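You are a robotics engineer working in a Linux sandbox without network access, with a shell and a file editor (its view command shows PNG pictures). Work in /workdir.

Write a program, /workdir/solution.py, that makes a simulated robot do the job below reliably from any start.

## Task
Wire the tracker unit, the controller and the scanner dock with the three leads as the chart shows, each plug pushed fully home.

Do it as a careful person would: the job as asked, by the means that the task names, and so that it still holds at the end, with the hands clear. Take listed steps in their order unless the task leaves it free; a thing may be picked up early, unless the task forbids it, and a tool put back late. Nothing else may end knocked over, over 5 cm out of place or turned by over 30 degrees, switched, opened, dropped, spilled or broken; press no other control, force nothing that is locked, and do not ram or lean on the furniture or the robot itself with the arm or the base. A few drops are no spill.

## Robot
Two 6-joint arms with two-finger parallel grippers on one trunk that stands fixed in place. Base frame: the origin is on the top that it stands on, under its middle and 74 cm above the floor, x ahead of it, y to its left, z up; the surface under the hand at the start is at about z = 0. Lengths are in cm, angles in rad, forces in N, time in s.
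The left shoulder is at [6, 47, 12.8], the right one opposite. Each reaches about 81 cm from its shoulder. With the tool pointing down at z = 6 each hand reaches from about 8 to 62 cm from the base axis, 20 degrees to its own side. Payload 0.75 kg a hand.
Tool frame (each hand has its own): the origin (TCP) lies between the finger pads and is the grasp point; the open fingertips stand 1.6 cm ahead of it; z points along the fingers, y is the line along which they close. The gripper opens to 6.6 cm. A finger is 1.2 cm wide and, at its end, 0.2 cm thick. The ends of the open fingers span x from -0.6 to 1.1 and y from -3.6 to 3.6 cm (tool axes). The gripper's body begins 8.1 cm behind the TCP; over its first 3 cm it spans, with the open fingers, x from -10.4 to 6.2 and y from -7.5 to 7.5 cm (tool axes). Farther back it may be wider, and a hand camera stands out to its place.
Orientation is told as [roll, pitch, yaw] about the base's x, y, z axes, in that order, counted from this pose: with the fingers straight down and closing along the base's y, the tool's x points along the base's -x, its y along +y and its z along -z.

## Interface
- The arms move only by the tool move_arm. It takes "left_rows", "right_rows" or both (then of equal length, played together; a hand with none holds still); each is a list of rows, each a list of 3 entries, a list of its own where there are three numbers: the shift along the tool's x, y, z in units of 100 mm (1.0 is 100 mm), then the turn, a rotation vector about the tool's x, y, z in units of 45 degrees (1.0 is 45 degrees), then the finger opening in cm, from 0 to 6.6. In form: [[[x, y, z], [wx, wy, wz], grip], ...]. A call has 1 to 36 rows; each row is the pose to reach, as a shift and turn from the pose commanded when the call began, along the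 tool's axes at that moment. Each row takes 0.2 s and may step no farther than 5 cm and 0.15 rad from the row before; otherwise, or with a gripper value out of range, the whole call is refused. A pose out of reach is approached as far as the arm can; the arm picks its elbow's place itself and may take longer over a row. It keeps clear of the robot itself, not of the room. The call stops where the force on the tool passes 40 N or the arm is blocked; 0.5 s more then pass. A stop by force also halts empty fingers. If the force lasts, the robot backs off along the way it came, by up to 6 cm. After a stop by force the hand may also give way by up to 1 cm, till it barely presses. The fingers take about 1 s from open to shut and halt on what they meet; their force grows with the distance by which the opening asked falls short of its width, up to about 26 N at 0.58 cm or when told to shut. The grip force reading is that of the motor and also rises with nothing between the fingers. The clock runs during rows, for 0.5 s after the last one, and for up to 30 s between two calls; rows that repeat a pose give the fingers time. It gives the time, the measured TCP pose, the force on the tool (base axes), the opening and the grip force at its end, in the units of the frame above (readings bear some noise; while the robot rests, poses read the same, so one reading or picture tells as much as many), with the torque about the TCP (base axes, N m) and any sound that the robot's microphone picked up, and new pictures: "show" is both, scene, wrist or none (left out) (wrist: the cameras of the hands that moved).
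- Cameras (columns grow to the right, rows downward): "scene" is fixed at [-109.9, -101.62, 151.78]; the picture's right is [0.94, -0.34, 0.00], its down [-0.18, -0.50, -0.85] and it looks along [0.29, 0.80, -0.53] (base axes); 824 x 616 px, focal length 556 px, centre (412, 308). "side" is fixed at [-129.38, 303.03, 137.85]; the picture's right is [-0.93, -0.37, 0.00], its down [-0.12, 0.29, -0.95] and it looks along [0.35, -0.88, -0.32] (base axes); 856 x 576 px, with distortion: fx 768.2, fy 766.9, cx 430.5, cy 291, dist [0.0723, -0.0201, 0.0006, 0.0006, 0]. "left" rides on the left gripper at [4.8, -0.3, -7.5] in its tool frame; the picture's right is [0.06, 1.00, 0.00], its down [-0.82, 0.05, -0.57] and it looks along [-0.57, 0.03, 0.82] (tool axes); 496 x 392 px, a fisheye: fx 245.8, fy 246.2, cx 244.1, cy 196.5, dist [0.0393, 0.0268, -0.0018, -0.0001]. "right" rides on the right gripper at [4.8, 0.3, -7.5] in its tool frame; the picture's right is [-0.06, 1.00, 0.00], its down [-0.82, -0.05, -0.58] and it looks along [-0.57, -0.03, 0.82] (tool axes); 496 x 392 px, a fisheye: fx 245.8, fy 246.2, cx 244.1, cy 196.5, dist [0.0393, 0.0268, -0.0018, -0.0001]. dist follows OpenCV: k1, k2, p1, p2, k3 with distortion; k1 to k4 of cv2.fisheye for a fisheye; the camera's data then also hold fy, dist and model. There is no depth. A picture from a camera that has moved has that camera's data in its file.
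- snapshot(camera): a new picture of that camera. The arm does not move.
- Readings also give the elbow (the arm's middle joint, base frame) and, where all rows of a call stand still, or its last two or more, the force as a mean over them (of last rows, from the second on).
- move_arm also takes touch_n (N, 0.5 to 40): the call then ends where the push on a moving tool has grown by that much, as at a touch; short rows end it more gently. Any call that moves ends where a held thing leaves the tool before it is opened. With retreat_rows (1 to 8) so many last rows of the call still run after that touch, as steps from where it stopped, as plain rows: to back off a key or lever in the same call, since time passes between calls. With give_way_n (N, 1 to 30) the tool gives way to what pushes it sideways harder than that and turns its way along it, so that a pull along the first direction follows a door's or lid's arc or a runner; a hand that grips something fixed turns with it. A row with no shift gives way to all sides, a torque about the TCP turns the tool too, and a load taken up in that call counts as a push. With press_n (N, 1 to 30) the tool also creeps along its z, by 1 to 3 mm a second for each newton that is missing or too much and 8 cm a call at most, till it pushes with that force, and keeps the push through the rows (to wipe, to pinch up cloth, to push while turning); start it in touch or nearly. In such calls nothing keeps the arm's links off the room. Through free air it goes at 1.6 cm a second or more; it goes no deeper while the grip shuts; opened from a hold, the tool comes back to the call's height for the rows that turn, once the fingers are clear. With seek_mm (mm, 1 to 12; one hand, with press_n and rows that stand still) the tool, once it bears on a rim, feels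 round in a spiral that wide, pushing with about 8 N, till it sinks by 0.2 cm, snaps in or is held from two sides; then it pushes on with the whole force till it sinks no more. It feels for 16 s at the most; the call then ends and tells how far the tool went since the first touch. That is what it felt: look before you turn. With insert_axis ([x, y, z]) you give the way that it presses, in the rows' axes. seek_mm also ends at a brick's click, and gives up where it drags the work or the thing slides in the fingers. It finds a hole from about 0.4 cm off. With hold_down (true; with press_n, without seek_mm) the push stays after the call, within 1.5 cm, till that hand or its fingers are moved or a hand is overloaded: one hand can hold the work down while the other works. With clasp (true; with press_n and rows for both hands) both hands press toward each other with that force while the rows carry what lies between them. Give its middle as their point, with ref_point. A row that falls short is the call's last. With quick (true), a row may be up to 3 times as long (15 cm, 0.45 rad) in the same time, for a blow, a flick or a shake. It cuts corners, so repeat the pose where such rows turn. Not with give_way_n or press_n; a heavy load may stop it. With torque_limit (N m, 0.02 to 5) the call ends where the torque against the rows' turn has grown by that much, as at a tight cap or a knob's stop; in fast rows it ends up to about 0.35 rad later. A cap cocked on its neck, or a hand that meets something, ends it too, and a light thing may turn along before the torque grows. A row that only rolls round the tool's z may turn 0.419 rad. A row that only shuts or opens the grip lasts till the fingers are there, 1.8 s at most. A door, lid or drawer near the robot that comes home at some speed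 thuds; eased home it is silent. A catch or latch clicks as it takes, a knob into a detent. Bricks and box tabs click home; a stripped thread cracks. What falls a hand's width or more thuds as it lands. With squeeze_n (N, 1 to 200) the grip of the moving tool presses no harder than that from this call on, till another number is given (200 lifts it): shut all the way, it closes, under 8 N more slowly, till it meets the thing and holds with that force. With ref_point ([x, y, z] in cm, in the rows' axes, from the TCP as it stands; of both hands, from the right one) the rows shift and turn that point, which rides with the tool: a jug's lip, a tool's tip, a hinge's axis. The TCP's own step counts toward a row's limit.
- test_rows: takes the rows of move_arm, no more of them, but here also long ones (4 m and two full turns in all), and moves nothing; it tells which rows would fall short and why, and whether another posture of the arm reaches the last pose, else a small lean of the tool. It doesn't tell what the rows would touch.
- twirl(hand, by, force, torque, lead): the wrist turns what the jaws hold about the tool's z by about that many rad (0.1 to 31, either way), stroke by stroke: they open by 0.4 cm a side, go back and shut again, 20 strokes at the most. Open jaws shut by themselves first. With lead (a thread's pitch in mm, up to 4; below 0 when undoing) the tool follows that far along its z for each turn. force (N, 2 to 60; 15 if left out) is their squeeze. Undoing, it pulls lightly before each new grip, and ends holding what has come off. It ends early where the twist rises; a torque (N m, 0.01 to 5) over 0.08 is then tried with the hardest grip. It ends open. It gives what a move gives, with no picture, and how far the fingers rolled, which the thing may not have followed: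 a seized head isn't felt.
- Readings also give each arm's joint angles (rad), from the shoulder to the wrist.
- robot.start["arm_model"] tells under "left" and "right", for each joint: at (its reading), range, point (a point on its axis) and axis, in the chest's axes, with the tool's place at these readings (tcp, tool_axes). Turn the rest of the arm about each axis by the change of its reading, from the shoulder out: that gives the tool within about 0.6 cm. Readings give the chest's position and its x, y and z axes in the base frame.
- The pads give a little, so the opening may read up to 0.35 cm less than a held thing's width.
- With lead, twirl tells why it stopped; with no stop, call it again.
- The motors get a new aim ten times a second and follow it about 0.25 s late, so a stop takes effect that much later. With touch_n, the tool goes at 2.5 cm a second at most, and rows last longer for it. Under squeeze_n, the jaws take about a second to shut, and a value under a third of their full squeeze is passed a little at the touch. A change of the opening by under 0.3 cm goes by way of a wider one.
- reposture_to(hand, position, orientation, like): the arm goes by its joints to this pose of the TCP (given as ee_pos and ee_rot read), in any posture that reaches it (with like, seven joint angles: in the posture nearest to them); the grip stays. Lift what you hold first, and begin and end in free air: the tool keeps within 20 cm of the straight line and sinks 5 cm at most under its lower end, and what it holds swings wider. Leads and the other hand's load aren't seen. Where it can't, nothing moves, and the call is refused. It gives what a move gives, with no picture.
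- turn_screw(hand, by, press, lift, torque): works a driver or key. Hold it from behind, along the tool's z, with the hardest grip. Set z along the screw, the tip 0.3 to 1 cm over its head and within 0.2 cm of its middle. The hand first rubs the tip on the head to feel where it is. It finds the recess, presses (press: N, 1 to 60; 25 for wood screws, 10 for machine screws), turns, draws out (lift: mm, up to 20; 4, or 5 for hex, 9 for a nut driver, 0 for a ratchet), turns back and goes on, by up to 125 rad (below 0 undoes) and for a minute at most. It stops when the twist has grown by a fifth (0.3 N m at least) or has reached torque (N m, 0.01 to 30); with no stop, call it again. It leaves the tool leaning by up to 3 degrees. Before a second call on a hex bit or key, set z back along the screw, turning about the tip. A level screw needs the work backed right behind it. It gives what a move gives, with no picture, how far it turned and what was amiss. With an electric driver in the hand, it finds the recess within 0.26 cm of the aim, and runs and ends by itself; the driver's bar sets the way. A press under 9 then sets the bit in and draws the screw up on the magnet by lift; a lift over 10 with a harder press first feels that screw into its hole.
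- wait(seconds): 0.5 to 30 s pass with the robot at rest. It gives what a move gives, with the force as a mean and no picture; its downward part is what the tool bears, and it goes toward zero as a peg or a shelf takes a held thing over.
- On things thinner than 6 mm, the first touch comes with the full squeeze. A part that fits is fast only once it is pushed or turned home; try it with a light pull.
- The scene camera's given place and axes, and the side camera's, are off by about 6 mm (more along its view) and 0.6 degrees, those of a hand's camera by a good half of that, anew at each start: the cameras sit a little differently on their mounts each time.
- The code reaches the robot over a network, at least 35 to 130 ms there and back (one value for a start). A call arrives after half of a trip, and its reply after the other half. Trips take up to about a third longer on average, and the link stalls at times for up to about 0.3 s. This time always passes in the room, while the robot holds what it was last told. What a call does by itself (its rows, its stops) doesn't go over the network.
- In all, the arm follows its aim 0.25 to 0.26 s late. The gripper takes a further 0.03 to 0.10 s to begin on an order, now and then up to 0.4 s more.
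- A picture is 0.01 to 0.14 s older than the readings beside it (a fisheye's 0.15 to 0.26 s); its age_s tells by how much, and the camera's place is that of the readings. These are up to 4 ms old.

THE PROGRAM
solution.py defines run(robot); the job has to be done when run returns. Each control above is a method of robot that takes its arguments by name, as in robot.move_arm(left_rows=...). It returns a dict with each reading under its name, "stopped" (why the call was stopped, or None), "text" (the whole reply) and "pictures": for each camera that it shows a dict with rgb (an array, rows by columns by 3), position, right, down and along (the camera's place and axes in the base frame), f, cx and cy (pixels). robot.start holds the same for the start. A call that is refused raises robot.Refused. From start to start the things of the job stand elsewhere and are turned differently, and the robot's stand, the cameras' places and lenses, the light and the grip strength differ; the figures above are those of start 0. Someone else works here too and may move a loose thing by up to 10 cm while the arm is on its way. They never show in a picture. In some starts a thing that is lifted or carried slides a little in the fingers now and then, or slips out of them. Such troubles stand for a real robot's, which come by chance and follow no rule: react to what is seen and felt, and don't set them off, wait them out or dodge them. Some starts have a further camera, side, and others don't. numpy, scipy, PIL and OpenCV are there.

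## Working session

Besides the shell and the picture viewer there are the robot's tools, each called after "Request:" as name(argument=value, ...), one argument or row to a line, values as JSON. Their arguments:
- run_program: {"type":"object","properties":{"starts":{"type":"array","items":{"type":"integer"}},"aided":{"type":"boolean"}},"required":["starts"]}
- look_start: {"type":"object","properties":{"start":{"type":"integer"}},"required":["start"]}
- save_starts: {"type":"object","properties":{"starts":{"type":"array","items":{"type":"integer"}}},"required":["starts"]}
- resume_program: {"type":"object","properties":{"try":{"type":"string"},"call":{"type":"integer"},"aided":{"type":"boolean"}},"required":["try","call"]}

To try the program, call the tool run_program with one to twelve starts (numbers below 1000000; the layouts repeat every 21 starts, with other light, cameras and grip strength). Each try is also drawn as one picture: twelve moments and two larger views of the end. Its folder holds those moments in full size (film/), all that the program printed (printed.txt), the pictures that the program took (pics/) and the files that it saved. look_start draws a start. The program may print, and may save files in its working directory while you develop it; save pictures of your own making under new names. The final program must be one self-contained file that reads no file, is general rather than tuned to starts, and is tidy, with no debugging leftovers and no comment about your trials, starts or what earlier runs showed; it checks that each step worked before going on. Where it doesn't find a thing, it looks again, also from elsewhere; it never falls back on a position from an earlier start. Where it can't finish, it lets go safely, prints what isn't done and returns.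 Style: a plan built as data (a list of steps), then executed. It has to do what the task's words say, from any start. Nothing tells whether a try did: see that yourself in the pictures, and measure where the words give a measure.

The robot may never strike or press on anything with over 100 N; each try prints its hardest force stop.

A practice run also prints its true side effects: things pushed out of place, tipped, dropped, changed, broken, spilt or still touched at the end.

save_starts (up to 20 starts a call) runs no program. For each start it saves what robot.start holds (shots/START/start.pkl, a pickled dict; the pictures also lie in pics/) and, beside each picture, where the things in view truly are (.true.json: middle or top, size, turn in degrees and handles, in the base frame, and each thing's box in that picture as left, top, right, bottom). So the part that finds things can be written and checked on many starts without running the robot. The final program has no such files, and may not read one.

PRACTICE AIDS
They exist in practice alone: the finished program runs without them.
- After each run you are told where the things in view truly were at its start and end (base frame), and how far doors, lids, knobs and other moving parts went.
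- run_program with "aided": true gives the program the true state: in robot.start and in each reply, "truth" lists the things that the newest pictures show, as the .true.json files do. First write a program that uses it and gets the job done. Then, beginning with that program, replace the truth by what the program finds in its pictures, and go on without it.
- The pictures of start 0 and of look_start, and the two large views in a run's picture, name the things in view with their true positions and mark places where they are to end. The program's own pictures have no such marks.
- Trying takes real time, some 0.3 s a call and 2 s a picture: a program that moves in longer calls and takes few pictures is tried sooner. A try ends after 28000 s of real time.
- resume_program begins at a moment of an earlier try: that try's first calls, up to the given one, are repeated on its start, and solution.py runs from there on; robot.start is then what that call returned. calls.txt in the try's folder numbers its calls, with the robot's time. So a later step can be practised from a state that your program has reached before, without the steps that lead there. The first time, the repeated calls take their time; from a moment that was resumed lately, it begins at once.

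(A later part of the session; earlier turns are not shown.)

```bash
cd /workdir; cat src/a_base.py src/c_hand.py
```

```text
"""Wires the tracker unit, the controller and the scanner dock as the chart shows.

The hand cameras find the units, the chart and the plugs. From these the plan is made: a list of
steps that connect each socket, keep the cables off the arms' feet and check each plug again.
"""

from collections import Counter, deque, namedtuple
from contextlib import contextmanager
from functools import lru_cache
from itertools import combinations, islice, product

import cv2
import numpy as np
from scipy.ndimage import map_coordinates
from scipy.optimize import linear_sum_assignment
from scipy.spatial.transform import Rotation

# Lengths are in cm and angles in rad. Poses are 4 x 4 matrices. Units, sockets and plugs have
# their x along the way of insertion and their z up.

UNITS = {  # width, depth, spacing of the sockets, sockets from left to right with their kind
    "tracker unit": (16.0, 12.0, 7.5, (("SYNC", "jack"), ("DATA", "usb"))),
    "controller": (30.0, 15.0, 7.0, (("NETWORK", "usb"), ("CAMERA", "usb"),
                                     ("LAMP", "barrel"), ("SENSOR", "barrel"))),
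    "scanner dock": (16.0, 12.0, 7.5, (("POWER", "barrel"), ("TRIGGER", "jack"))),
}
UNIT_HEIGHT = 10.0
SOCKET_HEIGHT = 5.0
BEZEL = 2.6
HOLES = {"jack": (0.36, 0.36), "barrel": (0.32, 0.32), "usb": (0.665, 0.465)}  # half sizes

# The outline of a shut finger in the tool's axes, as the hand camera sees it.
TIP_REAR, TIP_FRONT = np.array([0.82, 0.04, 1.64]), np.array([-0.145, -0.02, 1.48])
ROOT_FRONT, ROOT_REAR = np.array([-2.86, 0.75, -5.99]), np.array([1.92, 2.58, -3.98])
FINGER_OUTLINE = np.array([
    ROOT_REAR, TIP_REAR, TIP_FRONT, ROOT_FRONT, [-2.4, 0.8, -9.0], [1.95, 2.45, -8.5],
    [1.95, 2.35, -7.15], [1.86, 2.45, -6.0], [2.27, 2.47, -5.75], [2.44, 2.42, -4.55],
    [2.42, 2.0, -4.35]])
READING_ERROR = np.array([0.8, 0.8, 0.8, 0.1, 0.1, 0.1])  # of a tool's pose
READING_DRIFT = np.array([0.3, 0.3, 0.3, 0.015, 0.015, 0.015])  # of that error, from place to place
WIDE_OPEN = 6.6
SAFE_HEIGHT = 14.0
PLAY = np.array([0.0055, 0.009, 0.0075, 0.002, 0.0025, 0.0035])  # dead band of each joint
STIFFNESS = np.array([68.0, 220.0, 220.0, 65.0, 160.0, 16.0]) * 100  # of each joint, N cm / rad
GREATEST_STRAIN = 0.125  # a joint that lags much more than this counts as blocked
TOUCH = 7.5  # N; an upward force above this is more than the joints' friction
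FINGERS_DOWN = np.diag([-1.0, 1.0, -1.0])


class Trouble(Exception):
    """A step has not worked."""


@contextmanager
def reported(what):
    """Prints a trouble and goes on."""
    try:
        yield
    except Trouble as trouble:
        print(f"{what}: {trouble}")


# ---------------------------------------------------------------------------------- geometry

def pose(position=(0, 0, 0), rotation=None):
    T = np.eye(4)
    T[:3, 3] = position
    if rotation is not None:
        T[:3, :3] = rotation
    return T


def euler(roll, pitch, yaw):
    return Rotation.from_euler("xyz", [roll, pitch, yaw]).as_matrix()


def tool_pose(position, roll=0.0, pitch=0.0, yaw=0.0):
    return pose(position, euler(roll, pitch, yaw) @ FINGERS_DOWN)


def flat_pose(x, y, yaw, z=0.0):
    return pose((x, y, z), euler(0, 0, yaw))


def inverse(T):
    return pose(-T[:3, :3].T @ T[:3, 3], T[:3, :3].T)


def place(T, points):
    return np.asarray(points, float) @ T[:3, :3].T + T[:3, 3]


def nudged(T, twist):
    """T shifted by twist[:3] and turned about its own origin by twist[3:], in the outer axes."""
    twist = np.asarray(twist, float)
    return pose(T[:3, 3] + twist[:3], cv2.Rodrigues(twist[3:])[0] @ T[:3, :3])


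def shifted(T, shift):
    return pose(T[:3, 3] + shift, T[:3, :3])


def twist_between(A, B):
    turn = Rotation.from_matrix(B[:3, :3] @ A[:3, :3].T).as_rotvec()
    return np.r_[B[:3, 3] - A[:3, 3], turn]


def apart(A, B):
    """One measure for how far poses differ in place and in turn."""
    return np.sqrt(np.sum(((A - B) * [14, 14, 14, 1]) ** 2, (-2, -1)))


def distance(A, B):
    """How far two poses lie apart over the table."""
    return np.linalg.norm(A[:2, 3] - B[:2, 3])


def toward(A, B):
    """The way over the table from one pose to another."""
    return unit_vectors((B - A)[:3, 3] * (1, 1, 0))


def line(A, B, step, turn=0.1):
    """Evenly spaced poses after A up to B."""
    twist = twist_between(A, B)
    count = int(max(np.linalg.norm(twist[:3]) / step, np.linalg.norm(twist[3:]) / turn)) + 1
    return [nudged(A, twist * k / count) for k in range(1, count + 1)]


def lean_of(T):
    """Roll, pitch and yaw of a tool's pose."""
    return Rotation.from_matrix(T[:3, :3] @ FINGERS_DOWN).as_euler("xyz")


def heading(T):
    return np.arctan2(T[1, 0], T[0, 0])


def wrapped(angle):
    return (angle + np.pi) % (2 * np.pi) - np.pi


def unit_vectors(v):
    return v / (np.linalg.norm(v, axis=-1, keepdims=True) + 1e-12)


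def grid(*axes):
    return np.array(list(product(*axes)), float)


def ranked(entries):
    """The things from (cost, thing) pairs, the cheapest first."""
    return [thing for _, thing in sorted(entries, key=lambda entry: entry[0])]


def robust_fit(residuals, x, prior, scale, rounds=3):
    """Gauss-Newton with a Cauchy loss on residuals(x) and a plain square loss on prior(x)."""
    x = np.array(x, float)

    def stacked(v):
        return np.r_[residuals(v), prior(v)]

    for _ in range(rounds):
        r = stacked(x)
        J = np.stack([(stacked(x + step) - r) / 1e-5 for step in 1e-5 * np.eye(len(x))], 1)
        weight = 1 / np.sqrt(1 + (r / scale) ** 2)
        weight[len(r) - len(prior(x)):] = 1
        x -= np.linalg.lstsq(J * weight[:, None], r * weight, rcond=None)[0]
    return x


# ---------------------------------------------------------------------------------- pictures

class View:
    """A fisheye picture of a hand camera, with the pose of the tool when it was taken."""

    def __init__(self, picture, read, gap):
        self.rgb = np.ascontiguousarray(picture["rgb"])
        self.smooth = cv2.GaussianBlur(self.rgb.astype(np.float32), (0, 0), 0.5)
        self.focal = np.array([picture["f"], picture["fy"]], float)
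        self.centre = np.array([picture["cx"], picture["cy"]], float)
        self.dist = np.array(picture["dist"], float)
        axes = np.array([picture["right"], picture["down"], picture["along"]], float).T
        camera = pose(picture["position"], Rotation.from_matrix(axes).as_matrix())
        self.mount = inverse(read) @ camera
        self.read, self.tool, self.gap = read, read, gap
        self.hidden = None

    @property
    def camera(self):
        return self.tool @ self.mount

    def _stretch(self, angle):
        a, k = np.minimum(angle ** 2, 2.5), self.dist
        return 1 + a * (k[0] + a * (k[1] + a * (k[2] + a * k[3])))

    def project(self, points, camera=None):
        camera = self.camera if camera is None else camera
        q = (np.asarray(points, float) - camera[:3, 3]) @ camera[:3, :3]
        r = np.hypot(q[..., 0], q[..., 1]) + 1e-12
        angle = np.arctan2(r, q[..., 2])
        return q[..., :2] * (angle * self._stretch(angle) / r)[..., None] * self.focal + self.centre

    def rays(self, pixels):
        m = (np.asarray(pixels, float) - self.centre) / self.focal
        angle = r = np.linalg.norm(m, axis=-1) + 1e-12
        for _ in range(12):
            angle = r / self._stretch(angle)
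        local = np.concatenate([m * (np.sin(angle) / r)[..., None], np.cos(angle)[..., None]], -1)
        return local @ self.camera[:3, :3].T

    def at_height(self, pixels, z):
        rays, origin = self.rays(pixels), self.camera[:3, 3]
        return origin + rays * ((z - origin[2]) / np.minimum(rays[..., 2], -0.02))[..., None]

    def mask_fingers(self):
        """Marks the pixels that show the fingers or lie outside the lens' circle."""
        mask = np.zeros(self.rgb.shape[:2], np.uint8)
        steps = np.linspace(0, 1, 8, endpoint=False)[:, None, None]
        outline = FINGER_OUTLINE + steps * (np.roll(FINGER_OUTLINE, -1, 0) - FINGER_OUTLINE)
        outline = outline.transpose(1, 0, 2).reshape(-1, 3) + [0, self.gap / 2, 0]
        for side in (1, -1):
            pixels = self.project(outline * [1, side, 1], self.mount)
            cv2.fillPoly(mask, [np.round(pixels).astype(np.int32)], 1)
        rows, columns = np.indices(mask.shape)
        mask[np.hypot(columns - self.centre[0], rows - self.centre[1]) > 280] = 1
        self.hidden = cv2.dilate(mask, np.ones((7, 7), np.uint8)) > 0

    def shows(self, pixels, hidden=None):
        hidden = self.hidden if hidden is None else hidden
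        limit = np.array(hidden.shape[::-1]) - 1
        spot = np.clip(np.round(pixels), 0, limit).astype(int)
        inside = np.all((pixels > 3) & (pixels < limit - 3), -1)
        return inside & ~hidden[spot[..., 1], spot[..., 0]]


def sample(image, pixels):
    return map_coordinates(image, [pixels[..., 1], pixels[..., 0]], order=1, mode="nearest")


def trace_edges(image, pixels, normals, reach):
    """The places near the pixels where the image falls fastest along the normals, and how fast."""
    offsets = np.arange(-reach - 1, reach + 1.01, 0.5)
    across = pixels[:, None] + normals[:, None] * offsets[:, None]
    sideways = (normals[:, ::-1] * [1, -1])[:, None]
    profile = sum(sample(image, across + k * sideways) for k in (-1, 0, 1)) / 3
    fall, offsets = profile[:, :-2] - profile[:, 2:], offsets[1:-1]
    best = np.clip(np.argmax(fall * np.exp(-0.5 * (offsets / reach) ** 2), 1), 1, len(offsets) - 2)
    before, peak, after = (fall[np.arange(len(best)), best + k] for k in (-1, 0, 1))
    fine = np.clip(0.5 * (before - after) / np.minimum(before - 2 * peak + after, -1e-6), -1, 1)
    return pixels + normals * (offsets[best] + 0.5 * fine)[:, None], peak


def image_normals(view, points, tangents, outward, camera=None):
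    """The pixels of points on edges, and the edges' normals in the picture, turned outward."""
    pixels = view.project(points, camera)
    along = unit_vectors(view.project(points + 0.01 * tangents, camera) - pixels)
    normals = along[:, ::-1] * [1, -1]
    away = view.project(points + 0.01 * outward, camera) - pixels
    return pixels, normals * np.where(np.sum(normals * away, 1) < 0, -1, 1)[:, None]


def calibrate_mount(views):
    """The camera's true pose on its hand, from the outline of the fingers."""
    parts = ((ROOT_REAR, TIP_REAR, np.linspace(0.3, 0.96, 14), (0, 1, 0)),
             (TIP_REAR, TIP_FRONT, (0.25, 0.5, 0.75), (0, -1, 0)),
             (TIP_FRONT, ROOT_FRONT, np.linspace(0.03, 0.75, 14), (0, -1, 0)))
    edge = np.array([(a + (b - a) * t, b - a, out) for a, b, ts, out in parts for t in ts])
    edge[:, 0, 1] += views[0].gap / 2
    points, tangents, outward = np.r_[edge, edge * [1, -1, 1]].transpose(1, 0, 2)
    view, lights = views[0], np.minimum([v.smooth.max(2) for v in views], 130)
    darkness, brightest = -lights.mean(0), lights.max(0)
    _, normals = image_normals(view, points, tangents, outward, view.mount)
    shifts = grid(*(np.arange(-span, span + 0.01, 0.1) for span in (0.9, 0.9, 1.4)))
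    pixels = view.project(points - shifts[:, None], view.mount)
    contrast = sample(brightest, pixels + 3 * normals) - sample(brightest, pixels - 3 * normals)
    x = np.r_[shifts[np.argmax(contrast.sum(1))], 0, 0, 0]
    for reach in (5, 3, 2, 2):
        pixels, normals = image_normals(view, points, tangents, outward, nudged(view.mount, x))
        found, strength = trace_edges(darkness, pixels, normals, reach)

        def residuals(v):
            off = view.project(points, nudged(view.mount, v)) - found
            return np.sum(off * normals, 1)[strength > 4] / 0.3

        x = robust_fit(residuals, x, lambda v: v / [0.5, 0.5, 0.8, 0.004, 0.004, 0.004], reach / 2)
    return nudged(view.mount, x)


# ------------------------------------------------------------------------------------- units

def socket_offsets(unit):
    _, _, spacing, sockets = UNITS[unit]
    return spacing * ((len(sockets) - 1) / 2 - np.arange(len(sockets)))


def face_edges(unit):
    """Points on the edges of a unit's face: x, y, z, the way to the darker side, a weight."""
    width, _, _, sockets = UNITS[unit]
    rows = [(0.12, y, 0.19, 0, 1, 0.5) for y in np.linspace(-0.46, 0.46, int(1.5 * width)) * width]

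    def rectangle(y, a, b, steps, way):
        for t in steps:
            for s in (1, -1):
                rows.append((0, y + s * a, SOCKET_HEIGHT + t * b, s * way, 0, 1))
                rows.append((0, y + t * a, SOCKET_HEIGHT + s * b, 0, s * way, 1))

    for y, (_, kind) in zip(socket_offsets(unit), sockets):
        rectangle(y, BEZEL / 2, BEZEL / 2, np.linspace(-0.8, 0.8, 7), 1)
        a, b = HOLES[kind]
        if kind == "usb":
            rectangle(y, a, b, (-0.5, 0, 0.5), -1)
        else:
            angles = np.arange(8) * np.pi / 4
            rows += [(0, y + a * cos, SOCKET_HEIGHT + b * sin, -cos, -sin, 1)
                     for cos, sin in zip(np.cos(angles), np.sin(angles))]
    return np.array(rows, float)


FACE_EDGES = {unit: face_edges(unit) for unit in UNITS}


def find_bezels(view):
    """The light squares with a dark hole: (pixel, whether the hole is round)."""
    gray = view.smooth.min(2)
    groups = []
    for level in range(30, 240, 7):
        contours, tree = cv2.findContours((gray > level).astype(np.uint8), cv2.RETR_CCOMP,
                                          cv2.CHAIN_APPROX_NONE)
        for i, contour in enumerate(contours):
            area = cv2.contourArea(contour)
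            if tree[0, i, 3] >= 0 or tree[0, i, 2] < 0 or not 80 < area < 9000:
                continue
            holes = [contours[j] for j in np.flatnonzero(tree[0, :, 3] == i)]
            hole = max(holes, key=cv2.contourArea)
            share = cv2.contourArea(hole) / area
            hull = cv2.convexHull(contour)
            quad = cv2.approxPolyDP(hull, 0.05 * cv2.arcLength(hull, True), True)
            middle = hole[:, 0].mean(0)
            if (0.02 < share < 0.4 and area > 0.92 * cv2.contourArea(hull) and len(quad) == 4
                    and cv2.contourArea(quad) > 0.82 * area
                    and np.linalg.norm(middle - quad[:, 0].mean(0)) < 0.12 * np.sqrt(area)):
                group = next((g for g in groups if np.linalg.norm(g[0][0] - middle) < 4), None)
                if group is None:
                    groups.append(group := [])
                group.append((middle, share < 0.185))
    return [group[len(group) // 2] for group in groups if len(group) > 1]


def bezels_by_unit(view):
    """The bezels in a picture, sorted by the colour around them: (place, pixel, round hole)."""
    marks = {unit: [] for unit in UNITS}
    for pixel, is_round in find_bezels(view):
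        spot = view.at_height(pixel, SOCKET_HEIGHT)
        below = view.project(spot + [[0, y, z] for y in (-1, 0, 1) for z in (-2.2, -2.8)])
        bezel = view.project(spot + [[0, y, z] for y in (-0.95, 0.95) for z in (-0.5, 0, 0.5)])
        red, green = (np.median(sample(view.smooth[..., c], below)) for c in range(2))
< truncated lines 358-460 >
...eturn np.concatenate([place(self.units[unit], FACE_EDGES[unit][:, :3]) for unit in UNITS])

    def _visible_edges(self, view, hidden=None):
        table = np.concatenate(list(FACE_EDGES.values()))
        owner = np.concatenate([[k] * len(FACE_EDGES[unit]) for k, unit in enumerate(UNITS)])
        turn = np.array([self.units[unit][:3, :3] for unit in UNITS])[owner]
        darker = np.einsum("nij,nj->ni", turn[:, :, 1:], table[:, 3:5])
        points = self._face_points()
        pixels, normals = image_normals(view, points, np.cross(darker, turn[:, :, 0]), darker)
        sight = points - view.camera[:3, 3]
        far = np.linalg.norm(sight, axis=1)
        facing = np.sum(sight * turn[:, :, 0], 1) / far
        keep = np.flatnonzero(view.shows(pixels, hidden) & (facing > 0.3) & (far < 90 * facing))
        return owner[keep], keep, pixels[keep], normals[keep], table[keep, 5]

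    def _match_edges(self, view, reach, hidden=None):
        owner, index, pixels, normals, weight = self._visible_edges(view, hidden)
        found, strength = trace_edges(view.smooth.min(2), pixels, normals, reach)
        return [column[strength > 5] for column in (owner, index, found, normals, weight)]

    def _misfit(self, view, edges):
        _, index, found, normals, weight = edges
        off = view.project(self._face_points()[index]) - found
        return np.sum(off * normals, 1) * weight / 0.25

    def locate(self, view, spread, hidden=None):
        """Corrects view.tool by the units in the picture; returns how many edge points agree."""
        guess, x = view.tool, np.zeros(6)
        _, index, pixels, normals, weight = self._visible_edges(view, hidden)
        if len(pixels) < 15:
            return 0
        gray = view.smooth.min(2)
        shifts = np.stack(np.meshgrid(*[np.arange(-14, 15.0)] * 2), -1).reshape(-1, 1, 2)
        light, dark = (sample(gray, pixels + shifts + k * normals) for k in (-1.5, 1.5))
        score = np.clip(light - dark, -25, 25) @ weight
        score *= np.exp(-np.sum(shifts[:, 0] ** 2, 1) / 1500)
        goal, points = pixels + shifts[np.argmax(score)], self._face_points()[index]

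        def misses(v):
            view.tool = nudged(guess, v)
            return np.ravel(view.project(points) - goal) / 5

        x = robust_fit(misses, x, lambda v: v / spread, 10)
        for reach in (5, 3, 2, 2):
            view.tool = nudged(guess, x)
            edges = self._match_edges(view, reach, hidden)

            def misfits(v):
                view.tool = nudged(guess, v)
                return self._misfit(view, edges)

            x = robust_fit(misfits, x, lambda v: v / spread, reach / 2)
        good = int(np.sum(np.abs(misfits(x)) < 2.5))
        if good < max(15, 0.4 * len(pixels)) or np.abs(x / spread).max() > 5:
            view.tool = guess
            return 0
        return good


# ------------------------------------------------------------------------------------- hands

def box_points(*spans):
    return grid(*(np.linspace(a, b, int((b - a) / 1.5) + 2) for a, b in spans))


GRIPPER_BODY = np.r_[box_points((-2.7, 2.9), (-7.5, 7.5), (-9, -7.9)),  # the rail
                     box_points((-10.4, -2.7), (-2.6, 2.6), (-11.5, -10.4)),  # the box at the front
                     box_points((-11.9, -11), (-2.6, 2.6), (-16, -12.5)),  # its upper end
                     box_points((3, 6.4), (-1.4, 1.4), (-8, -6.8))]  # the camera
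ROUND_ABOUT = np.r_[np.eye(6)[:2], -np.eye(6)[:3], [(0, 0, 0, 0, 0, 0.2), (0, 0, 0, 0, 0, -0.2)]]
SHAKE = (1.5, -1.3, 1.1, -0.9, 0.7, 0)  # in dead bands
FOOT_SIZE = 10.2  # from the arm's first axis to the sides of its foot
HAND_LENGTH, ARM_LENGTH = 20.0, 58.5  # from the TCP to the wrist, and from there to the shoulder


@lru_cache(32)
def hand_points(gap):
    """Points on the fingers and on the lower side of the gripper's body, in the tool's axes."""
    tips, roots = (np.array([(x, y, z) for x, z in np.linspace(rear, front, 3) for y in ys])
                   for rear, front, ys in ((TIP_REAR[::2], TIP_FRONT[::2], (0, 0.25)),
                                           ((2.8, -8.1), (-3.6, -8.1), (0.5, 3.4))))
    finger = np.linspace(tips, roots, 16).reshape(-1, 3) + [0, gap / 2, 0]
    return np.r_[finger, finger * [1, -1, 1], GRIPPER_BODY]


class Hand:
    """One arm. Poses given to it are true poses: it allows for the error of its readings and
    for the dead band of its joints."""

    def __init__(self, robot, name):
        self.robot, self.name = robot, name
        self.side = 1 if name == "left" else -1
        self.model = robot.start["arm_model"][name]
        self.chest = np.array(robot.start["chest position"], float)
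        self.shoulder = np.array(self.model["point"][0][:2]) + self.chest[:2]
        self.rest = tool_pose((24, 38 * self.side, 25))
        self.mount = None
        self.errors = []  # (pose as read, twist from there to the true pose)
        self._take(robot.start)
        self.commanded, self.grip = self.read, WIDE_OPEN
        self.sag = np.zeros(6)  # the middle of each joint's dead band
        self.heard = ""

    def _take(self, reply):
        self.read = tool_pose(reply[self.name + "_ee_pos"], *reply[self.name + "_ee_rot"])
        self.joints = np.delete(reply[self.name + "_joint angles"], 2)
        self.gap = reply[self.name + "_finger_gap"]
        self.rests_on_something = reply[self.name + "_ft_force"][2] > TOUCH

    def kinematics(self, joints):
        """The tool's pose and the Jacobian at these joint angles."""
        model, T, axes, points = self.model, pose(self.chest), [], []
        for j, angle in zip((0, 1, 3, 4, 5, 6), joints):
            axis, point = unit_vectors(np.array(model["axis"][j])), np.array(model["point"][j])
            axes.append(T[:3, :3] @ axis)
            points.append(place(T, point))
            turn = cv2.Rodrigues(axis * (angle - model["at"][j]))[0]
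            T = T @ pose(point - turn @ point, turn)
        tool_axes = Rotation.from_matrix(np.transpose(model["tool_axes"])).as_matrix()
        T = T @ pose(model["tcp"], tool_axes)
        return T, np.r_[np.cross(axes, T[:3, 3] - np.array(points)).T, np.transpose(axes)]

    def joints_for(self, T, joints):
        for _ in range(4):
            now, J = self.kinematics(joints)
            step = np.linalg.lstsq(J, twist_between(now, T), rcond=1e-4)[0]
            joints = joints + np.clip(step, -0.3, 0.3)
        return joints

    def error_at(self, T):
        if not self.errors:
            return np.zeros(6)
        reads, errors = (np.array(column) for column in zip(*self.errors))
        weight = 0.7 ** np.arange(len(reads))[::-1].clip(0, 6) / (apart(reads, T) + 1.5) ** 4
        return np.average(errors, 0, weight)

    @property
    def tool(self):
        return nudged(self.read, self.error_at(self.read))

    @property
    def at_ease(self):
        """The command under which the arm stays where it is, without strain."""
        return nudged(self.read, self.kinematics(self.joints)[1] @ self.sag)

    def _rows(self, poses):
        back = self.commanded[:3, :3].T
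        twists = [twist_between(self.commanded, T) for T in poses]
        return {self.name + "_rows": [
            [(back @ t[:3] / 10).tolist(), (back @ t[3:] / (np.pi / 4)).tolist(), float(self.grip)]
            for t in twists]}

    def play(self, poses):
        """Runs commanded poses, one to a row. Tells whether all of them were within reach."""
        rows = [T for a, b in zip([self.commanded] + poses, poses) for T in line(a, b, 4.0, 0.13)]
        self.heard = ""
        while rows:
            part, rows = rows[:36], rows[36:]
            try:
                reply = self.robot.move_arm(**self._rows(part))
            except self.robot.Refused as refusal:
                raise Trouble(str(refusal)) from refusal
            self._take(reply)
            self.commanded = part[-1]
            self.heard += str(reply.get("heard", ""))
            fell_short = "out of reach" in reply["text"]
            if "the commanded pose is now the measured one" in reply["text"]:
                self.commanded, self.sag = self.read, np.zeros(6)
            elif fell_short or reply["stopped"]:
                self.commanded = self.at_ease
            if reply["stopped"]:
                raise Trouble(reply["stopped"])
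            if fell_short:
                return False
        return True

    def as_read(self, T):
        return nudged(T, -self.error_at(T))

    def reaches(self, poses, margin=0.0):
        """Whether the arm could go through these true poses, and by a margin round the last."""
        keep = np.unique(np.linspace(0, len(poses) - 1, 36 - len(ROUND_ABOUT)).round().astype(int))
        poses = [poses[k] for k in keep] + [nudged(poses[-1], margin * way) for way in ROUND_ABOUT]
        try:
            reply = self.robot.test_rows(**self._rows([self.as_read(T) for T in poses]))
        except self.robot.Refused:
            return False
        return "fall short" not in reply["text"]

    def lead(self):
        """How far each joint's command lies ahead of the joint."""
        J = self.kinematics(self.joints)[1]
        return np.linalg.lstsq(J, twist_between(self.read, self.commanded), rcond=1e-4)[0]

    def move(self, *goals, grip=None, speed=3.0):
        """Goes along straight lines through the goals, speed cm to a row."""
        self.grip = self.grip if grip is None else grip
        goals = [self.read] + [self.as_read(goal) for goal in goals]
        start, joints, commands = self.joints, self.joints, []
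        lean = np.clip((self.lead() - self.sag) / PLAY, -1, 1)
        for T in (T for a, b in zip(goals, goals[1:]) for T in line(a, b, speed, 0.11)):
            before, joints = joints, self.joints_for(T, joints)
            step = joints - before
            lean = np.where(np.abs(step) > 0.0008, np.sign(step), lean)
            commands.append(nudged(T, self.kinematics(joints)[1] @ (self.sag + lean * PLAY)))
        if not self.play(commands + commands[-1:] * 2):
            if apart(self.read, goals[-1]) > 1.5:
                raise Trouble(f"the {self.name} hand does not reach that far")
        elif not self.rests_on_something:
            lead = self.lead()
            moved = (np.abs(self.joints - start) > 0.003) & (np.abs(step) > 0.0008)
            sag = np.where(moved, lead - lean * PLAY, np.clip(self.sag, lead - PLAY, lead + PLAY))
            self.sag = np.clip(sag, -0.04, 0.04)

    def settle(self, goal, speed):
        """Moves to the goal and corrects until the readings agree with it."""
        for _ in range(3):
            self.move(goal, speed=speed)
            if self.rests_on_something or np.linalg.norm(self.tool[:3, 3] - goal[:3, 3]) < 0.1:
                break

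    def lower(self, goal, step):
        """Sinks toward the goal in small steps, and rests where it meets something."""
        for T in line(self.tool, goal, step):
            self.move(T)
            if self.rests_on_something:
                self.play([self.at_ease] * 2)
                break

    def radius(self, T):
        return np.linalg.norm(T[:2, 3] - self.shoulder)

    def bearing(self, point):
        return np.arctan2(*(point[:2] - self.shoulder)[::-1])

    def from_foot(self, points):
        """How far places on the table lie from the arm's eight-sided foot."""
        x, y = np.abs(points[:, :2] - self.shoulder).T
        return np.max([x, y, (x + y) / np.sqrt(2)], 0) - FOOT_SIZE

    def room(self, T, gap):
        """Roughly how far the hand at this pose stays from the arm's own base and the trunk."""
        x, y, z = place(T, hand_points(gap)).T
        columns = ((*self.shoulder, 11, 8.7), (0, 0, 6, 4), (0, 0, 2.5, np.inf))
        return min(np.maximum(np.hypot(x - x0, y - y0) - radius, z - top).min()
                   for x0, y0, radius, top in columns)

    def swing(self, start, goal):
        """Poses from start to goal that keep away from the arm's base and unwind the wrist."""
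        places = np.array([start[:3, 3], goal[:3, 3]])
        angles = np.array([lean_of(start), lean_of(goal)])
        radii = np.minimum([self.radius(start), self.radius(goal)], 30)
        length, turn = np.linalg.norm(places[1] - places[0]), np.ptp(angles, axis=0).max()
        count = int(max(length / 2.5, turn / 0.1)) + 1
        poses = []
        for share in np.arange(1, count + 1) / count:
            position, least, lean = ((1 - share) * ends[0] + share * ends[1]
                                     for ends in (places, radii, angles))
            out = position[:2] - self.shoulder
            position[:2] = self.shoulder + out * max(1, min(least, 22) / np.linalg.norm(out))
            poses.append(tool_pose(position, *lean))
        return poses

    def raised(self, T, height):
        """A pose lifted to a height, and drawn in if the arm is too short for it there."""
        T = shifted(T, (0, 0, max(0, height - T[2, 3])))
        wrist = place(T, (0, 0, -HAND_LENGTH)) - (*self.shoulder, self.chest[2])
        share = np.sqrt(ARM_LENGTH ** 2 - wrist[2] ** 2) / np.hypot(*wrist[:2])
        return shifted(T, wrist * (1, 1, 0) * min(0, share - 1))

    def way_over(self, start, goal, height=SAFE_HEIGHT):
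        """Poses up from start, across at a height and down to the goal."""
        a, b = self.raised(start, height), self.raised(goal, height)
        return line(start, a, 2.5) + self.swing(a, b) + line(b, goal, 2.5)

    def travel(self, goal, grip=WIDE_OPEN):
        self.move(*self.way_over(self.tool, goal), grip=grip)

    def bear(self, goal, force, point):
        """Commands what it takes to push with this force at this point while standing at the goal.
        A fading shake of the joints takes their friction out."""
        T = nudged(goal, -self.error_at(self.read))
        J = self.kinematics(self.joints)[1]
        strain = J.T @ np.r_[force, np.cross(point - goal[:3, 3], force)] / STIFFNESS
        lead = self.sag + strain / max(1, np.abs(strain).max() / GREATEST_STRAIN)
        shake = [nudged(T, J @ (lead + k * PLAY)) for k in np.repeat(SHAKE, 2)]
        self.play(line(self.commanded, shake[-1], 0.7) + shake + shake[-1:])

    def poise(self, goal):
        """Comes to rest at a goal in free air, and notes the joints' sag there."""
        self.bear(goal, np.zeros(3), goal[:3, 3])
        self.sag = np.clip(0.4 * self.sag + 0.6 * self.lead(), -0.04, 0.04)

    def set_grip(self, grip):
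        self.grip = grip
        self.play([self.commanded] * 3)

    def snap(self):
        reply = self.robot.snapshot(camera=self.name)
        view = View(reply["pictures"][self.name], self.read, self.gap)
        if self.mount is not None:
            view.mount, view.tool = self.mount, self.tool
            view.mask_fingers()
        return view

    def learn(self, view):
        self.errors.append((view.read, twist_between(view.read, view.tool)))
```

```bash
cd /workdir; sed -n 355,465p src/a_base.py
```

```text
        below = view.project(spot + [[0, y, z] for y in (-1, 0, 1) for z in (-2.2, -2.8)])
        bezel = view.project(spot + [[0, y, z] for y in (-0.95, 0.95) for z in (-0.5, 0, 0.5)])
        red, green = (np.median(sample(view.smooth[..., c], below)) for c in range(2))
        light = np.median(sample(view.smooth[..., 1], bezel))
        if green < 0.75 * light and spot[0] < 45:
            unit = ("tracker unit" if red > 1.8 * green + 10 else
                    "controller" if green > 0.365 * light else "scanner dock")
            marks[unit].append((spot, pixel, is_round))
    return marks


def match_unit(unit, marks):
    """The unit's pose, as one picture has it, if that shows a bezel for each of its sockets."""
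    offsets, kinds = socket_offsets(unit), [kind != "usb" for _, kind in UNITS[unit][3]]
    for row in combinations(sorted(marks, key=lambda mark: -mark[0][1]), len(offsets)):
        spots = np.array([spot[:2] for spot, _, _ in row])
        steps = -np.diff(spots, axis=0) / UNITS[unit][2]
        across = steps.mean(0)
        if (np.abs(steps - across).max() < 0.2 and 0.72 < across[1] < 1.3 and abs(across[0]) < 0.6
                and sum(mark[2] != kind for mark, kind in zip(row, kinds)) < len(kinds) / 2):
            pairs = [((0, y, SOCKET_HEIGHT), mark[1]) for y, mark in zip(offsets, row)]
            return (*spots.mean(0), np.arctan2(-across[0], across[1])), pairs
    return None


class Bench:
    """Where the three units stand, and where a hand truly is among them."""

    def __init__(self):
        self.units = {}
        self.plugged = {}  # socket: colour of the plug in it

    def socket(self, name):
        for unit, (_, _, _, sockets) in UNITS.items():
            for y, (label, _) in zip(socket_offsets(unit), sockets):
                if label == name:
                    return self.units[unit] @ pose((0, y, SOCKET_HEIGHT))

    def clearance(self, poses, points):
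        """The least distance from the units and their plugs to points that ride on these poses;
        below zero inside them."""
        world = np.concatenate([place(T, points) for T in poses])
        boxes = [(self.socket(name), (-2.7, 0, 0), (2.7, 0.9, 0.9)) for name in self.plugged]
        for unit, (width, depth, _, _) in UNITS.items():
            boxes.append((self.units[unit], (depth / 2, 0, 0), (depth / 2, width / 2, UNIT_HEIGHT)))
        out = np.array([np.abs(place(inverse(T), world) - middle) - half
                        for T, middle, half in boxes])
        return np.min(np.linalg.norm(np.maximum(out, 0), axis=2) + np.minimum(out.max(2), 0))

    def survey(self, views_by_hand):
        """Finds the units, and the true tool pose of each view, from all the views together."""
        views = [view for group in views_by_hand for view in group]
        for view in views:
            view.tool = view.read
        marks = [bezels_by_unit(view) for view in views]
        guesses, pairs = [], []
        for unit in UNITS:
            matches = [(view, match_unit(unit, own[unit])) for view, own in zip(views, marks)]
            matches = [(view, *match) for view, match in matches if match]
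            if not matches:
                raise Trouble(f"the {unit} is not found")
            guesses.append(np.median([guess for _, guess, _ in matches], 0))
            pairs += [(unit, point, view, pixel)
                      for view, _, row in matches for point, pixel in row]

        def unpack(x):
            self.units = {unit: flat_pose(*x[3 * k:3 * k + 3]) for k, unit in enumerate(UNITS)}
            for view, error in zip(views, x[9:].reshape(-1, 6)):
                view.tool = nudged(view.read, error)

        def prior(x):
            rows, ends = [], np.cumsum([len(group) for group in views_by_hand])[:-1]
            for own in np.split(x[9:].reshape(-1, 6), ends):
                rows += [own / READING_ERROR, np.diff(own, axis=0) / READING_DRIFT]
            return np.concatenate(rows).ravel()

        def misses(v):
            unpack(v)
            return np.ravel([view.project(place(self.units[unit], point)) - pixel
                             for unit, point, view, pixel in pairs])

        def misfits(v):
            unpack(v)
            return np.concatenate([self._misfit(view, own) for view, own in zip(views, edges)])

        x = np.r_[np.ravel(guesses), np.zeros(6 * len(views))]
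        x = robust_fit(misses, x, prior, 10, rounds=5)
        for scale in (3, 1):
            unpack(x)
            pairs = [(unit, (0, y, SOCKET_HEIGHT), view, pixel)
                     for view, own in zip(views, marks) for unit in UNITS
                     for _, pixel, _ in own[unit] for y in socket_offsets(unit)
                     if np.linalg.norm(view.at_height(pixel, SOCKET_HEIGHT)
                                       - place(self.units[unit], (0, y, SOCKET_HEIGHT))) < 2.5]
            x = robust_fit(misses, x, prior, scale)
        for reach in (4, 3, 2):
            unpack(x)
            edges = [self._match_edges(view, reach) for view in views]
            x = robust_fit(misfits, x, prior, reach / 2)
        agreeing = np.concatenate([own[0] for own in edges])[np.abs(misfits(x)) < 2]
        for k, unit in enumerate(UNITS):
            if np.sum(agreeing == k) < 0.9 * len(FACE_EDGES[unit]) or np.abs(prior(x)).max() > 4:
                raise Trouble(f"the {unit} is not seen clearly")

    def _face_points(self):
        return np.concatenate([place(self.units[unit], FACE_EDGES[unit][:, :3]) for unit in UNITS])

    def _visible_edges(self, view, hidden=None):
        table = np.concatenate(list(FACE_EDGES.values()))
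        owner = np.concatenate([[k] * len(FACE_EDGES[unit]) for k, unit in enumerate(UNITS)])
        turn = np.array([self.units[unit][:3, :3] for unit in UNITS])[owner]
```

```bash
cd /workdir; sed -n 1,360p src/d_job.py
```

```text
# --------------------------------------------------------------------------------------- job

PAD = np.array([0.3, 0.0, 1.13])  # the place between the pads that holds a plug's axis
IN_HAND = np.array([0.5, 0.15, 0.5, 0.03, 0.2, 0.05])
IN_SOCKET = np.array([0.6, 0.08, 0.08, 0.03, 0.05, 0.05])
AIM_OFFSETS = ((0, 0), (0, 0), (0, 0.15), (0, -0.15), (0.15, 0), (-0.15, 0), (0, 0.28), (0, -0.28))
FIRM_PUSH, GREATEST_PUSH = 16.0, 26.0
EMPTY_GAP = 0.12
FOOT_MARGIN = 0.9
AROUND_FINGERS = grid(np.linspace(-2, 2, 13), np.linspace(-3, 3, 19), [0])

# frame: the pose of the plug or piece of cable to be pinched. tool and held: the tool's pose in
# that frame, before and after the fingers have turned the thing square to them. spot: where to
# lay it down, or None if the grasp takes a plug to its socket.
Grasp = namedtuple("Grasp", "hand frame tool held opening spot", defaults=[None])


def grasp_pose(pitch, along, turn=0.0):
    """The tool's pose, in a plug's axes, that pinches it at this place along its axis."""
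    T = tool_pose((0, 0, 0), 0, pitch, turn)
    return shifted(T, (along, 0, 0) - place(T, PAD))


WORKING_PITCH = -0.3
WORKING_GRASP = grasp_pose(WORKING_PITCH, -1.7)


def lying(T):
    """A plug's pose without its roll and with only a little pitch."""
    return pose(T[:3, 3], euler(0, np.clip(-np.arcsin(T[2, 0]), -0.15, 0.15), heading(T)))


class Job:
    def __init__(self, robot):
        self.bench = Bench()
        self.hands = [Hand(robot, "left"), Hand(robot, "right")]
        self.hand = self.hands[1]  # the hand at work
        self.wiring = {}  # socket: colour
        self.seen = {}  # socket: where its plug was last seen
        self.clutter = {colour: np.zeros(TABLE.shape[:2]) for colour in LEADS}
        self.hold = None  # the pose of the held plug in the tool's axes
        self.tried = []  # the tool's pose in each grasp so far
        self.entered = set()  # the sockets that a plug has been put into

    # ---- looking

    def use(self, hand):
        if hand is not self.hand:
            self.hand.travel(self.hand.rest)
        self.hand = hand

    def masked(self, view):
        """The pixels taken up by the fingers and by the plugs in the sockets."""
        hidden = view.hidden
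        for name, colour in self.bench.plugged.items():
            lead = LEADS[colour]
            hidden = hidden | covered(view, self.bench.socket(name), lead.body, lead.boot)
        return hidden

    def look(self):
        view = self.hand.snap()
        if self.bench.locate(view, READING_DRIFT, self.masked(view)):
            self.hand.learn(view)
        return view

    def survey(self):
        """Calibrates the hand cameras and finds the units."""
        groups = [[] for _ in self.hands]
        for x, z, pitch, places in ((21, 17, -0.58, (36, 20, 4)), (19, 15, -0.55, (28, 12, -2)),
                                    (22, 19, -0.5, (41, 24, 8))):
            for hand, views in zip(self.hands, groups):
                self.use(hand)
                for y in places:
                    hand.travel(tool_pose((x, y * hand.side, z), 0, pitch))
                    views.append(hand.snap())
                hand.travel(tool_pose((18, 20 * hand.side, 18), 0, 0.2))
                hand.mount = calibrate_mount(views + [hand.snap()])
                for view in views:
                    view.mount = hand.mount
                    view.mask_fingers()
            try:
                self.bench.survey(groups)
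            except Trouble as trouble:
                print("looking again:", trouble)
                continue
            for hand, views in zip(self.hands, groups):
                for view in views:
                    hand.learn(view)
            return
        raise Trouble("the units are not found")

    def read_chart(self):
        """Rules out the sockets that no line leaves, until two are left for each lead."""
        controller, lines = self.bench.units["controller"], {}
        self.use(min(self.hands, key=lambda hand: hand.radius(controller)))
        for yaw, x in product((0, 0.25, -0.25), (0, 5, -6)):
            self.hand.travel(controller @ tool_pose((x, 0, 19), 0, -0.58, yaw))
            lines.update(lines_on_chart(self.hand.snap(), controller))
            wiring = {name: colour for name, colour in COLOUR_FOR.items() if lines.get(name, True)}
            if sorted(wiring.values()) == sorted(2 * list(LEADS)):
                self.wiring = wiring
                return
        raise Trouble("the chart cannot be read")

    def note_leads(self, view, colour):
        """Notes where cables lie, and returns the loose plugs of a colour in the picture."""
        hidden = self.masked(view)
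        pixels, shown = from_above(view, hidden)
        for other in LEADS:
            self.clutter[other][shown] = sample(likeness(view.smooth, other), pixels[shown])
        return find_plugs(view, colour, hidden)

    def search(self, colours, attempt=0):
        """Looks over the whole table and gives each empty socket a loose plug of its lead."""
        sightings = {colour: [] for colour in colours}
        x, z, pitch, places = ((21, 19, 0.3, (42, 14)), (27, 16, 0.2, (52, 32, 8)),
                               (16, 22, 0.45, (28, 6)))[attempt]
        for hand in sorted(self.hands, key=lambda hand: hand is not self.hand):
            self.use(hand)
            for y in places:
                hand.travel(tool_pose((x, y * hand.side, z), 0, pitch))
                view = self.look()
                for colour in colours:
                    for T, share in self.note_leads(view, colour):
                        far = np.linalg.norm(T[:3, 3] - view.camera[:3, 3])
                        sightings[colour].append((0.02 * far - share, T))
        for colour in colours:
            self.assign(colour, ranked(sightings[colour]))

    def assign(self, colour, sightings):
        """Gives each empty socket of a lead the nearer plug; the best sightings come first."""
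        empty = [name for name in self.wiring
                 if self.wiring[name] == colour and name not in self.bench.plugged]
        plugs = []
        for T in sightings:
            if len(plugs) < len(empty) and all(distance(T, other) > 6 for other in plugs):
                plugs.append(T)
        for name in empty:
            self.seen.pop(name, None)
        costs = [distance(self.bench.socket(name), T) ** 2 for name in empty for T in plugs]
        pairs = zip(*linear_sum_assignment(np.reshape(costs, (len(empty), len(plugs)))))
        self.seen.update({empty[i]: plugs[j] for i, j in pairs})

    def hands_for(self, name):
        """The hands, the one nearer to the socket first."""
        return sorted(self.hands, key=lambda hand: hand.radius(self.bench.socket(name)))

    def nearest_plug(self, name, view, limit):
        plugs = [T for T, _ in self.note_leads(view, self.wiring[name])]
        distances = [distance(T, self.seen[name]) for T in plugs]
        return lying(plugs[np.argmin(distances)]) if plugs and min(distances) < limit else None

    def look_down(self, target, yaw=0.0):
        """Looks at a place on the table from as nearly above it as the robot's body allows."""
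        above = flat_pose(*target[:2, 3], yaw) @ tool_pose((3, 0, SAFE_HEIGHT), 0, 0.2)
        out = above[:2, 3] - self.hand.shoulder
        above[:2, 3] += out * max(0, 19 / np.linalg.norm(out) - 1)
        above[0, 3] = max(above[0, 3], np.sqrt(max(0, 13 ** 2 - above[1, 3] ** 2)))
        self.hand.travel(self.hand.raised(above, SAFE_HEIGHT))
        return self.look()

    def find(self, name):
        """Looks down on the loose plug for a socket, searching for it if it has gone."""
        for attempt in range(4):
            if name in self.seen:
                middle = self.seen[name] @ MIDDLE
                self.use(min(self.hands_for(name), key=lambda hand: max(hand.radius(middle), 51)))
                plug = self.nearest_plug(name, self.look_down(middle), 14)
                if plug is not None:
                    self.seen[name] = plug
                    return plug
            if attempt < 3:
                self.search([self.wiring[name]], attempt)
        raise Trouble("the plug is not found")

    def see_held(self, name):
        """Measures how the plug lies in the fingers; returns its tip in the socket's axes."""
        hand, colour = self.hand, self.wiring[name]
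        lead, view = LEADS[colour], hand.snap()
        guess = view.tool @ self.hold
        for slid in (0, -0.7, 0.7):
            plug, share = fit_plug(view, colour, guess @ pose((slid, 0, 0)), IN_HAND, pinched=True)
            if share > 0.7:
                break
        else:
            raise Trouble("the plug is not seen in the fingers")
        hold = inverse(view.tool) @ plug
        up = unit_vectors(np.cross(hold[:3, 0], (0, 1, 0)))
        self.hold = pose(hold[:3, 3], np.array([hold[:3, 0], np.cross(up, hold[:3, 0]), up]).T)
        hidden = self.masked(view) | covered(view, plug, lead.body, lead.pin, lead.boot)
        if self.bench.locate(view, READING_DRIFT, hidden):
            hand.learn(view)
        self.seen[name] = view.tool @ self.hold
        return place(inverse(self.bench.socket(name)) @ self.seen[name], (lead.length, 0, 0))

    # ---- planning

    def littered(self, points, colours=LEADS):
        """The share of these places on the table where a lead lies."""
        return np.mean(np.max([on_table(self.clutter[colour], points) for colour in colours], 0))

    def hindrance(self, plug, along, skew, opening):
        """How much lies beside a plug where the fingers would come down and close."""
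        half = opening / 2 + 0.5
        swept = place(flat_pose(along, 0, skew),
                      grid(np.linspace(-0.8, 0.8, 7), np.linspace(-half, half, 25), [0]))
        own_width = np.where((-3.6 < swept[:, 0]) & (swept[:, 0] < 0.6), 1.3, 0.9)
        return self.littered(place(plug, swept[np.abs(swept[:, 1]) > own_width]))

    def fits(self, tool, opening, margin=0.6):
        """Whether the hand can come down to this pose and shut, clear of units and their plugs."""
        above = [shifted(tool, (0, 0, z)) for z in (0, 1.5, 3, 5, 8)]
        return min(self.bench.clearance(above, hand_points(opening)),
                   self.bench.clearance([tool], hand_points(1.0))) > margin

    def reaches(self, hand, *tools, margin=0.0):
        poses = [hand.tool]
        for tool in tools:
            poses += hand.way_over(poses[-1], tool, SAFE_HEIGHT if len(poses) == 1 else 8)
        return hand.reaches(poses[1:], margin)

    def free_spots(self, name, plug):
        """Places from which the working grasp can take a plug to this socket, the best first."""
        socket, inserter = self.bench.socket(name), self.hands_for(name)[0]
        others = [colour for colour in LEADS if colour != self.wiring[name]]
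        area, spots = box_points((-4, 1), (-2.5, 2.5), (0, 0)), []
        area = np.r_[area, area + 0.4, area - 0.4]
        for x, y, turn in grid(range(-20, -5, 2), range(-18, 19, 2), (0, 0.5, -0.5, 1, -1)):
            spot = socket @ flat_pose(x, y, turn, PLUG_RADIUS - SOCKET_HEIGHT)
            taking, way = spot @ WORKING_GRASP, distance(spot, plug)
            if 22 < inserter.radius(taking) < 54 and distance(taking, np.eye(4)) > 15 and way > 2.5:
                cost = 0.3 * way + 0.2 * np.hypot(x + 10, y) + 2 * abs(turn)
                cost += 2 * abs(wrapped(heading(spot) - heading(plug)))
                spots.append((cost + 60 * self.littered(place(spot, area), others), spot))
        return ranked(spots)

    def choose_spot(self, spots, hand, start, held):
        """The best of the spots to which a hand can carry a plug from the tool's pose start."""
        usable = (spot for spot in spots[:200]
                  if self.fits(spot @ WORKING_GRASP, 4, 1.5) and self.fits(spot @ held, 3.5, 1.0))
        return next((spot for spot in islice(usable, 0, 16, 3)
                     if self.reaches(hand, start, spot @ held, margin=1.0)), None)

    def grasp_options(self, hand, sites, direct):
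        """Ways to pinch at one of the sites (frame, place along it, cost), the best first.
        Direct ones leave the hand turned as a socket needs it."""
        pitches = (WORKING_PITCH,) if direct else (-0.55, -0.3, -0.1, 0.1, 0.3, 0.5)
        skews, options = (0, 0.4, -0.4, 0.75, -0.75), []
        for (frame, along, site_cost), skew, width in product(sites, skews, (4.0, 2.9)):
            opening = min((width + 1.2 * abs(np.sin(skew))) / np.cos(skew), WIDE_OPEN)
            hindrance = self.hindrance(frame, along, skew, opening)
            if direct and hindrance > 0.03 or abs(skew) > 0.5 and (direct or along > 0):
                continue
            for pitch, flip in product(pitches, (0,) if direct else (0, np.pi)):
                tool = grasp_pose(pitch, along, flip + skew)
                room, turn = hand.room(frame @ tool, opening), abs(lean_of(frame @ tool)[2])
                repeats = sum(np.exp(-apart(frame @ tool, earlier) / 5) for earlier in self.tried)
                cost = (site_cost + (4 - width) / 2 + 2 * abs(pitch - WORKING_PITCH) + 3 * abs(skew)
                        + turn + 100 * hindrance + 3 * max(0, 1.5 - room) + 2 * repeats)
                if room > -1 and not (direct and repeats > 1.5):
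                    held = grasp_pose(pitch, along, flip)
                    options.append((cost, Grasp(hand, frame, tool, held, opening)))
        return (grasp for grasp in ranked(options)
                if self.fits(grasp.frame @ grasp.tool, grasp.opening))

    def within_reach(self, options, margin):
        """Those of the best options that the arm reaches with this margin."""
        for grasp in islice(options, 50):
            hand, start = grasp.hand, grasp.frame @ grasp.tool
            self.use(hand)
            if abs(hand.grip - grasp.opening) > 0.4 and hand.room(start, WIDE_OPEN) < 3.5:
                hand.set_grip(grasp.opening)  # the reach is reckoned with the fingers as they stand
            if self.reaches(hand, start, margin=margin):
                yield grasp

    def choose_grasp(self, name, margin):
        """The best way to take a plug: straight to its socket, or else to a better place."""
        plug, socket, spots = self.seen[name], self.bench.socket(name), None
        hands = sorted(self.hands, key=lambda hand: hand is not self.hand)
        pin_end = max(0.8, LEADS[self.wiring[name]].length - 0.6)
        working = {-1.7: 0, -2.1: 0.4, -1.35: 0.4}  # place along the plug: cost
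        anywhere = {**working, -0.7: 0.5, -2.7: 0.5, 0.8: 1.5, pin_end: 1.5, -3.7: 1.5}
        for direct, hand in product((True, False), hands):
            if hand.radius(plug) > 59 or direct and hand.radius(socket) > 57:
                continue
            sites = [(plug, *site) for site in (working if direct else anywhere).items()]
            for grasp in self.within_reach(self.grasp_options(hand, sites, direct), margin):
                if direct and self.reaches(hand, plug @ grasp.tool, socket @ grasp.held):
                    return grasp
                if not direct:
                    spots = spots or self.free_spots(name, plug)
                    spot = self.choose_spot(spots, hand, plug @ grasp.tool, grasp.held)
                    if spot is not None:
                        return grasp._replace(spot=spot)
        return None

    def cable_grasps(self, pieces, start):
        """Ways to pinch a cable at one of its pieces, as near to a pose on it as may be."""
        sites = [(piece, 0, 0.2 * distance(piece, start)) for piece in pieces
                 if 2 < distance(piece, start) < 22]
        return self.within_reach(self.grasp_options(self.hand, sites, False), 1.2)

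    def choose_tow(self, name):
        """The best way to pinch a plug's cable and draw the plug into the open."""
        hand, plug, colour = self.hand, self.seen[name], self.wiring[name]
        target = plug @ pose((-11, 0, 0))
        self.clutter[colour][:] = 0
        self.note_leads(self.look_down(target, hand.bearing(target[:3, 3])), colour)
        ways = [(spot - plug)[:3, 3] * (1, 1, 0) for spot in self.free_spots(name, plug)
                if distance(spot, plug) > 7]
        for grasp in self.cable_grasps(cable_pieces(self.clutter[colour]), plug @ pose((-4, 0, 0))):
            slack = distance(grasp.frame, plug)
            ends = [pose(plug[:3, 3] + way + slack * unit_vectors(way), grasp.frame[:3, :3])
                    for way in ways]
            end = self.choose_spot(ends, hand, grasp.frame @ grasp.tool, grasp.held)
            if end is not None:
                return grasp._replace(spot=end)
        return None

    def choose_pull(self, name, contact):
        """The best way to draw a socket's cable away from its contact with the arm's foot,
        without drawing it taut."""
        hand, colour = self.hand, self.wiring[name]
        anchor = self.bench.socket(name) @ pose((-4.2, 0, 0))
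        others = [other for other in LEADS if other != colour]
        pieces = [T for T in cable_pieces(self.clutter[colour]) if distance(T, anchor) > 10]
        outward = euler(0, 0, hand.bearing(contact[:3, 3]))[:, 0]
        for grasp in self.cable_grasps(pieces, contact):
            length = 1.0 + distance(anchor, contact) + distance(contact, grasp.frame)
            way = 7 * unit_vectors(toward(contact, grasp.frame) + 0.5 * outward)
            ends = [shifted(grasp.frame, euler(0, 0, turn) @ way)
                    for turn in sorted(np.linspace(-0.6, 0.6, 9), key=abs)]
            ends = [shifted(end, toward(end, anchor) * max(0, distance(end, anchor) - length))
                    for end in ends]
            ends.sort(key=lambda end: self.littered(place(end, AROUND_FINGERS), others).round(2))
            end = self.choose_spot(ends, hand, grasp.frame @ grasp.tool, grasp.held)
            if end is not None:
                return grasp._replace(spot=end)
        raise Trouble("the lead cannot be drawn away from the arm's foot")

    # ---- moving plugs

    def approach(self, name, grasp):
        """Brings the open fingers down round the plug. False if it turns out to lie elsewhere."""
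        hand, plug = grasp.hand, grasp.frame
        self.tried.append(plug @ grasp.tool)
        hand.travel(shifted(plug @ grasp.tool, (0, 0, 7)), grasp.opening)
        for height, limit in ((3, 6.0), (0.1, 4.0)):
            found = self.nearest_plug(name, self.look(), 14)
            if found is None:
                return False
            self.seen[name] = found
            goal = found @ grasp.tool
            if (apart(found, plug) > limit or not self.fits(goal, grasp.opening, 0.3)
                    or not hand.reaches([goal], 0.2)):
                return False
            plug = found
            hand.settle(shifted(goal, (0, 0, height)), speed=1.5)
        return self.centre(name, grasp.tool, ON_TABLE)
```

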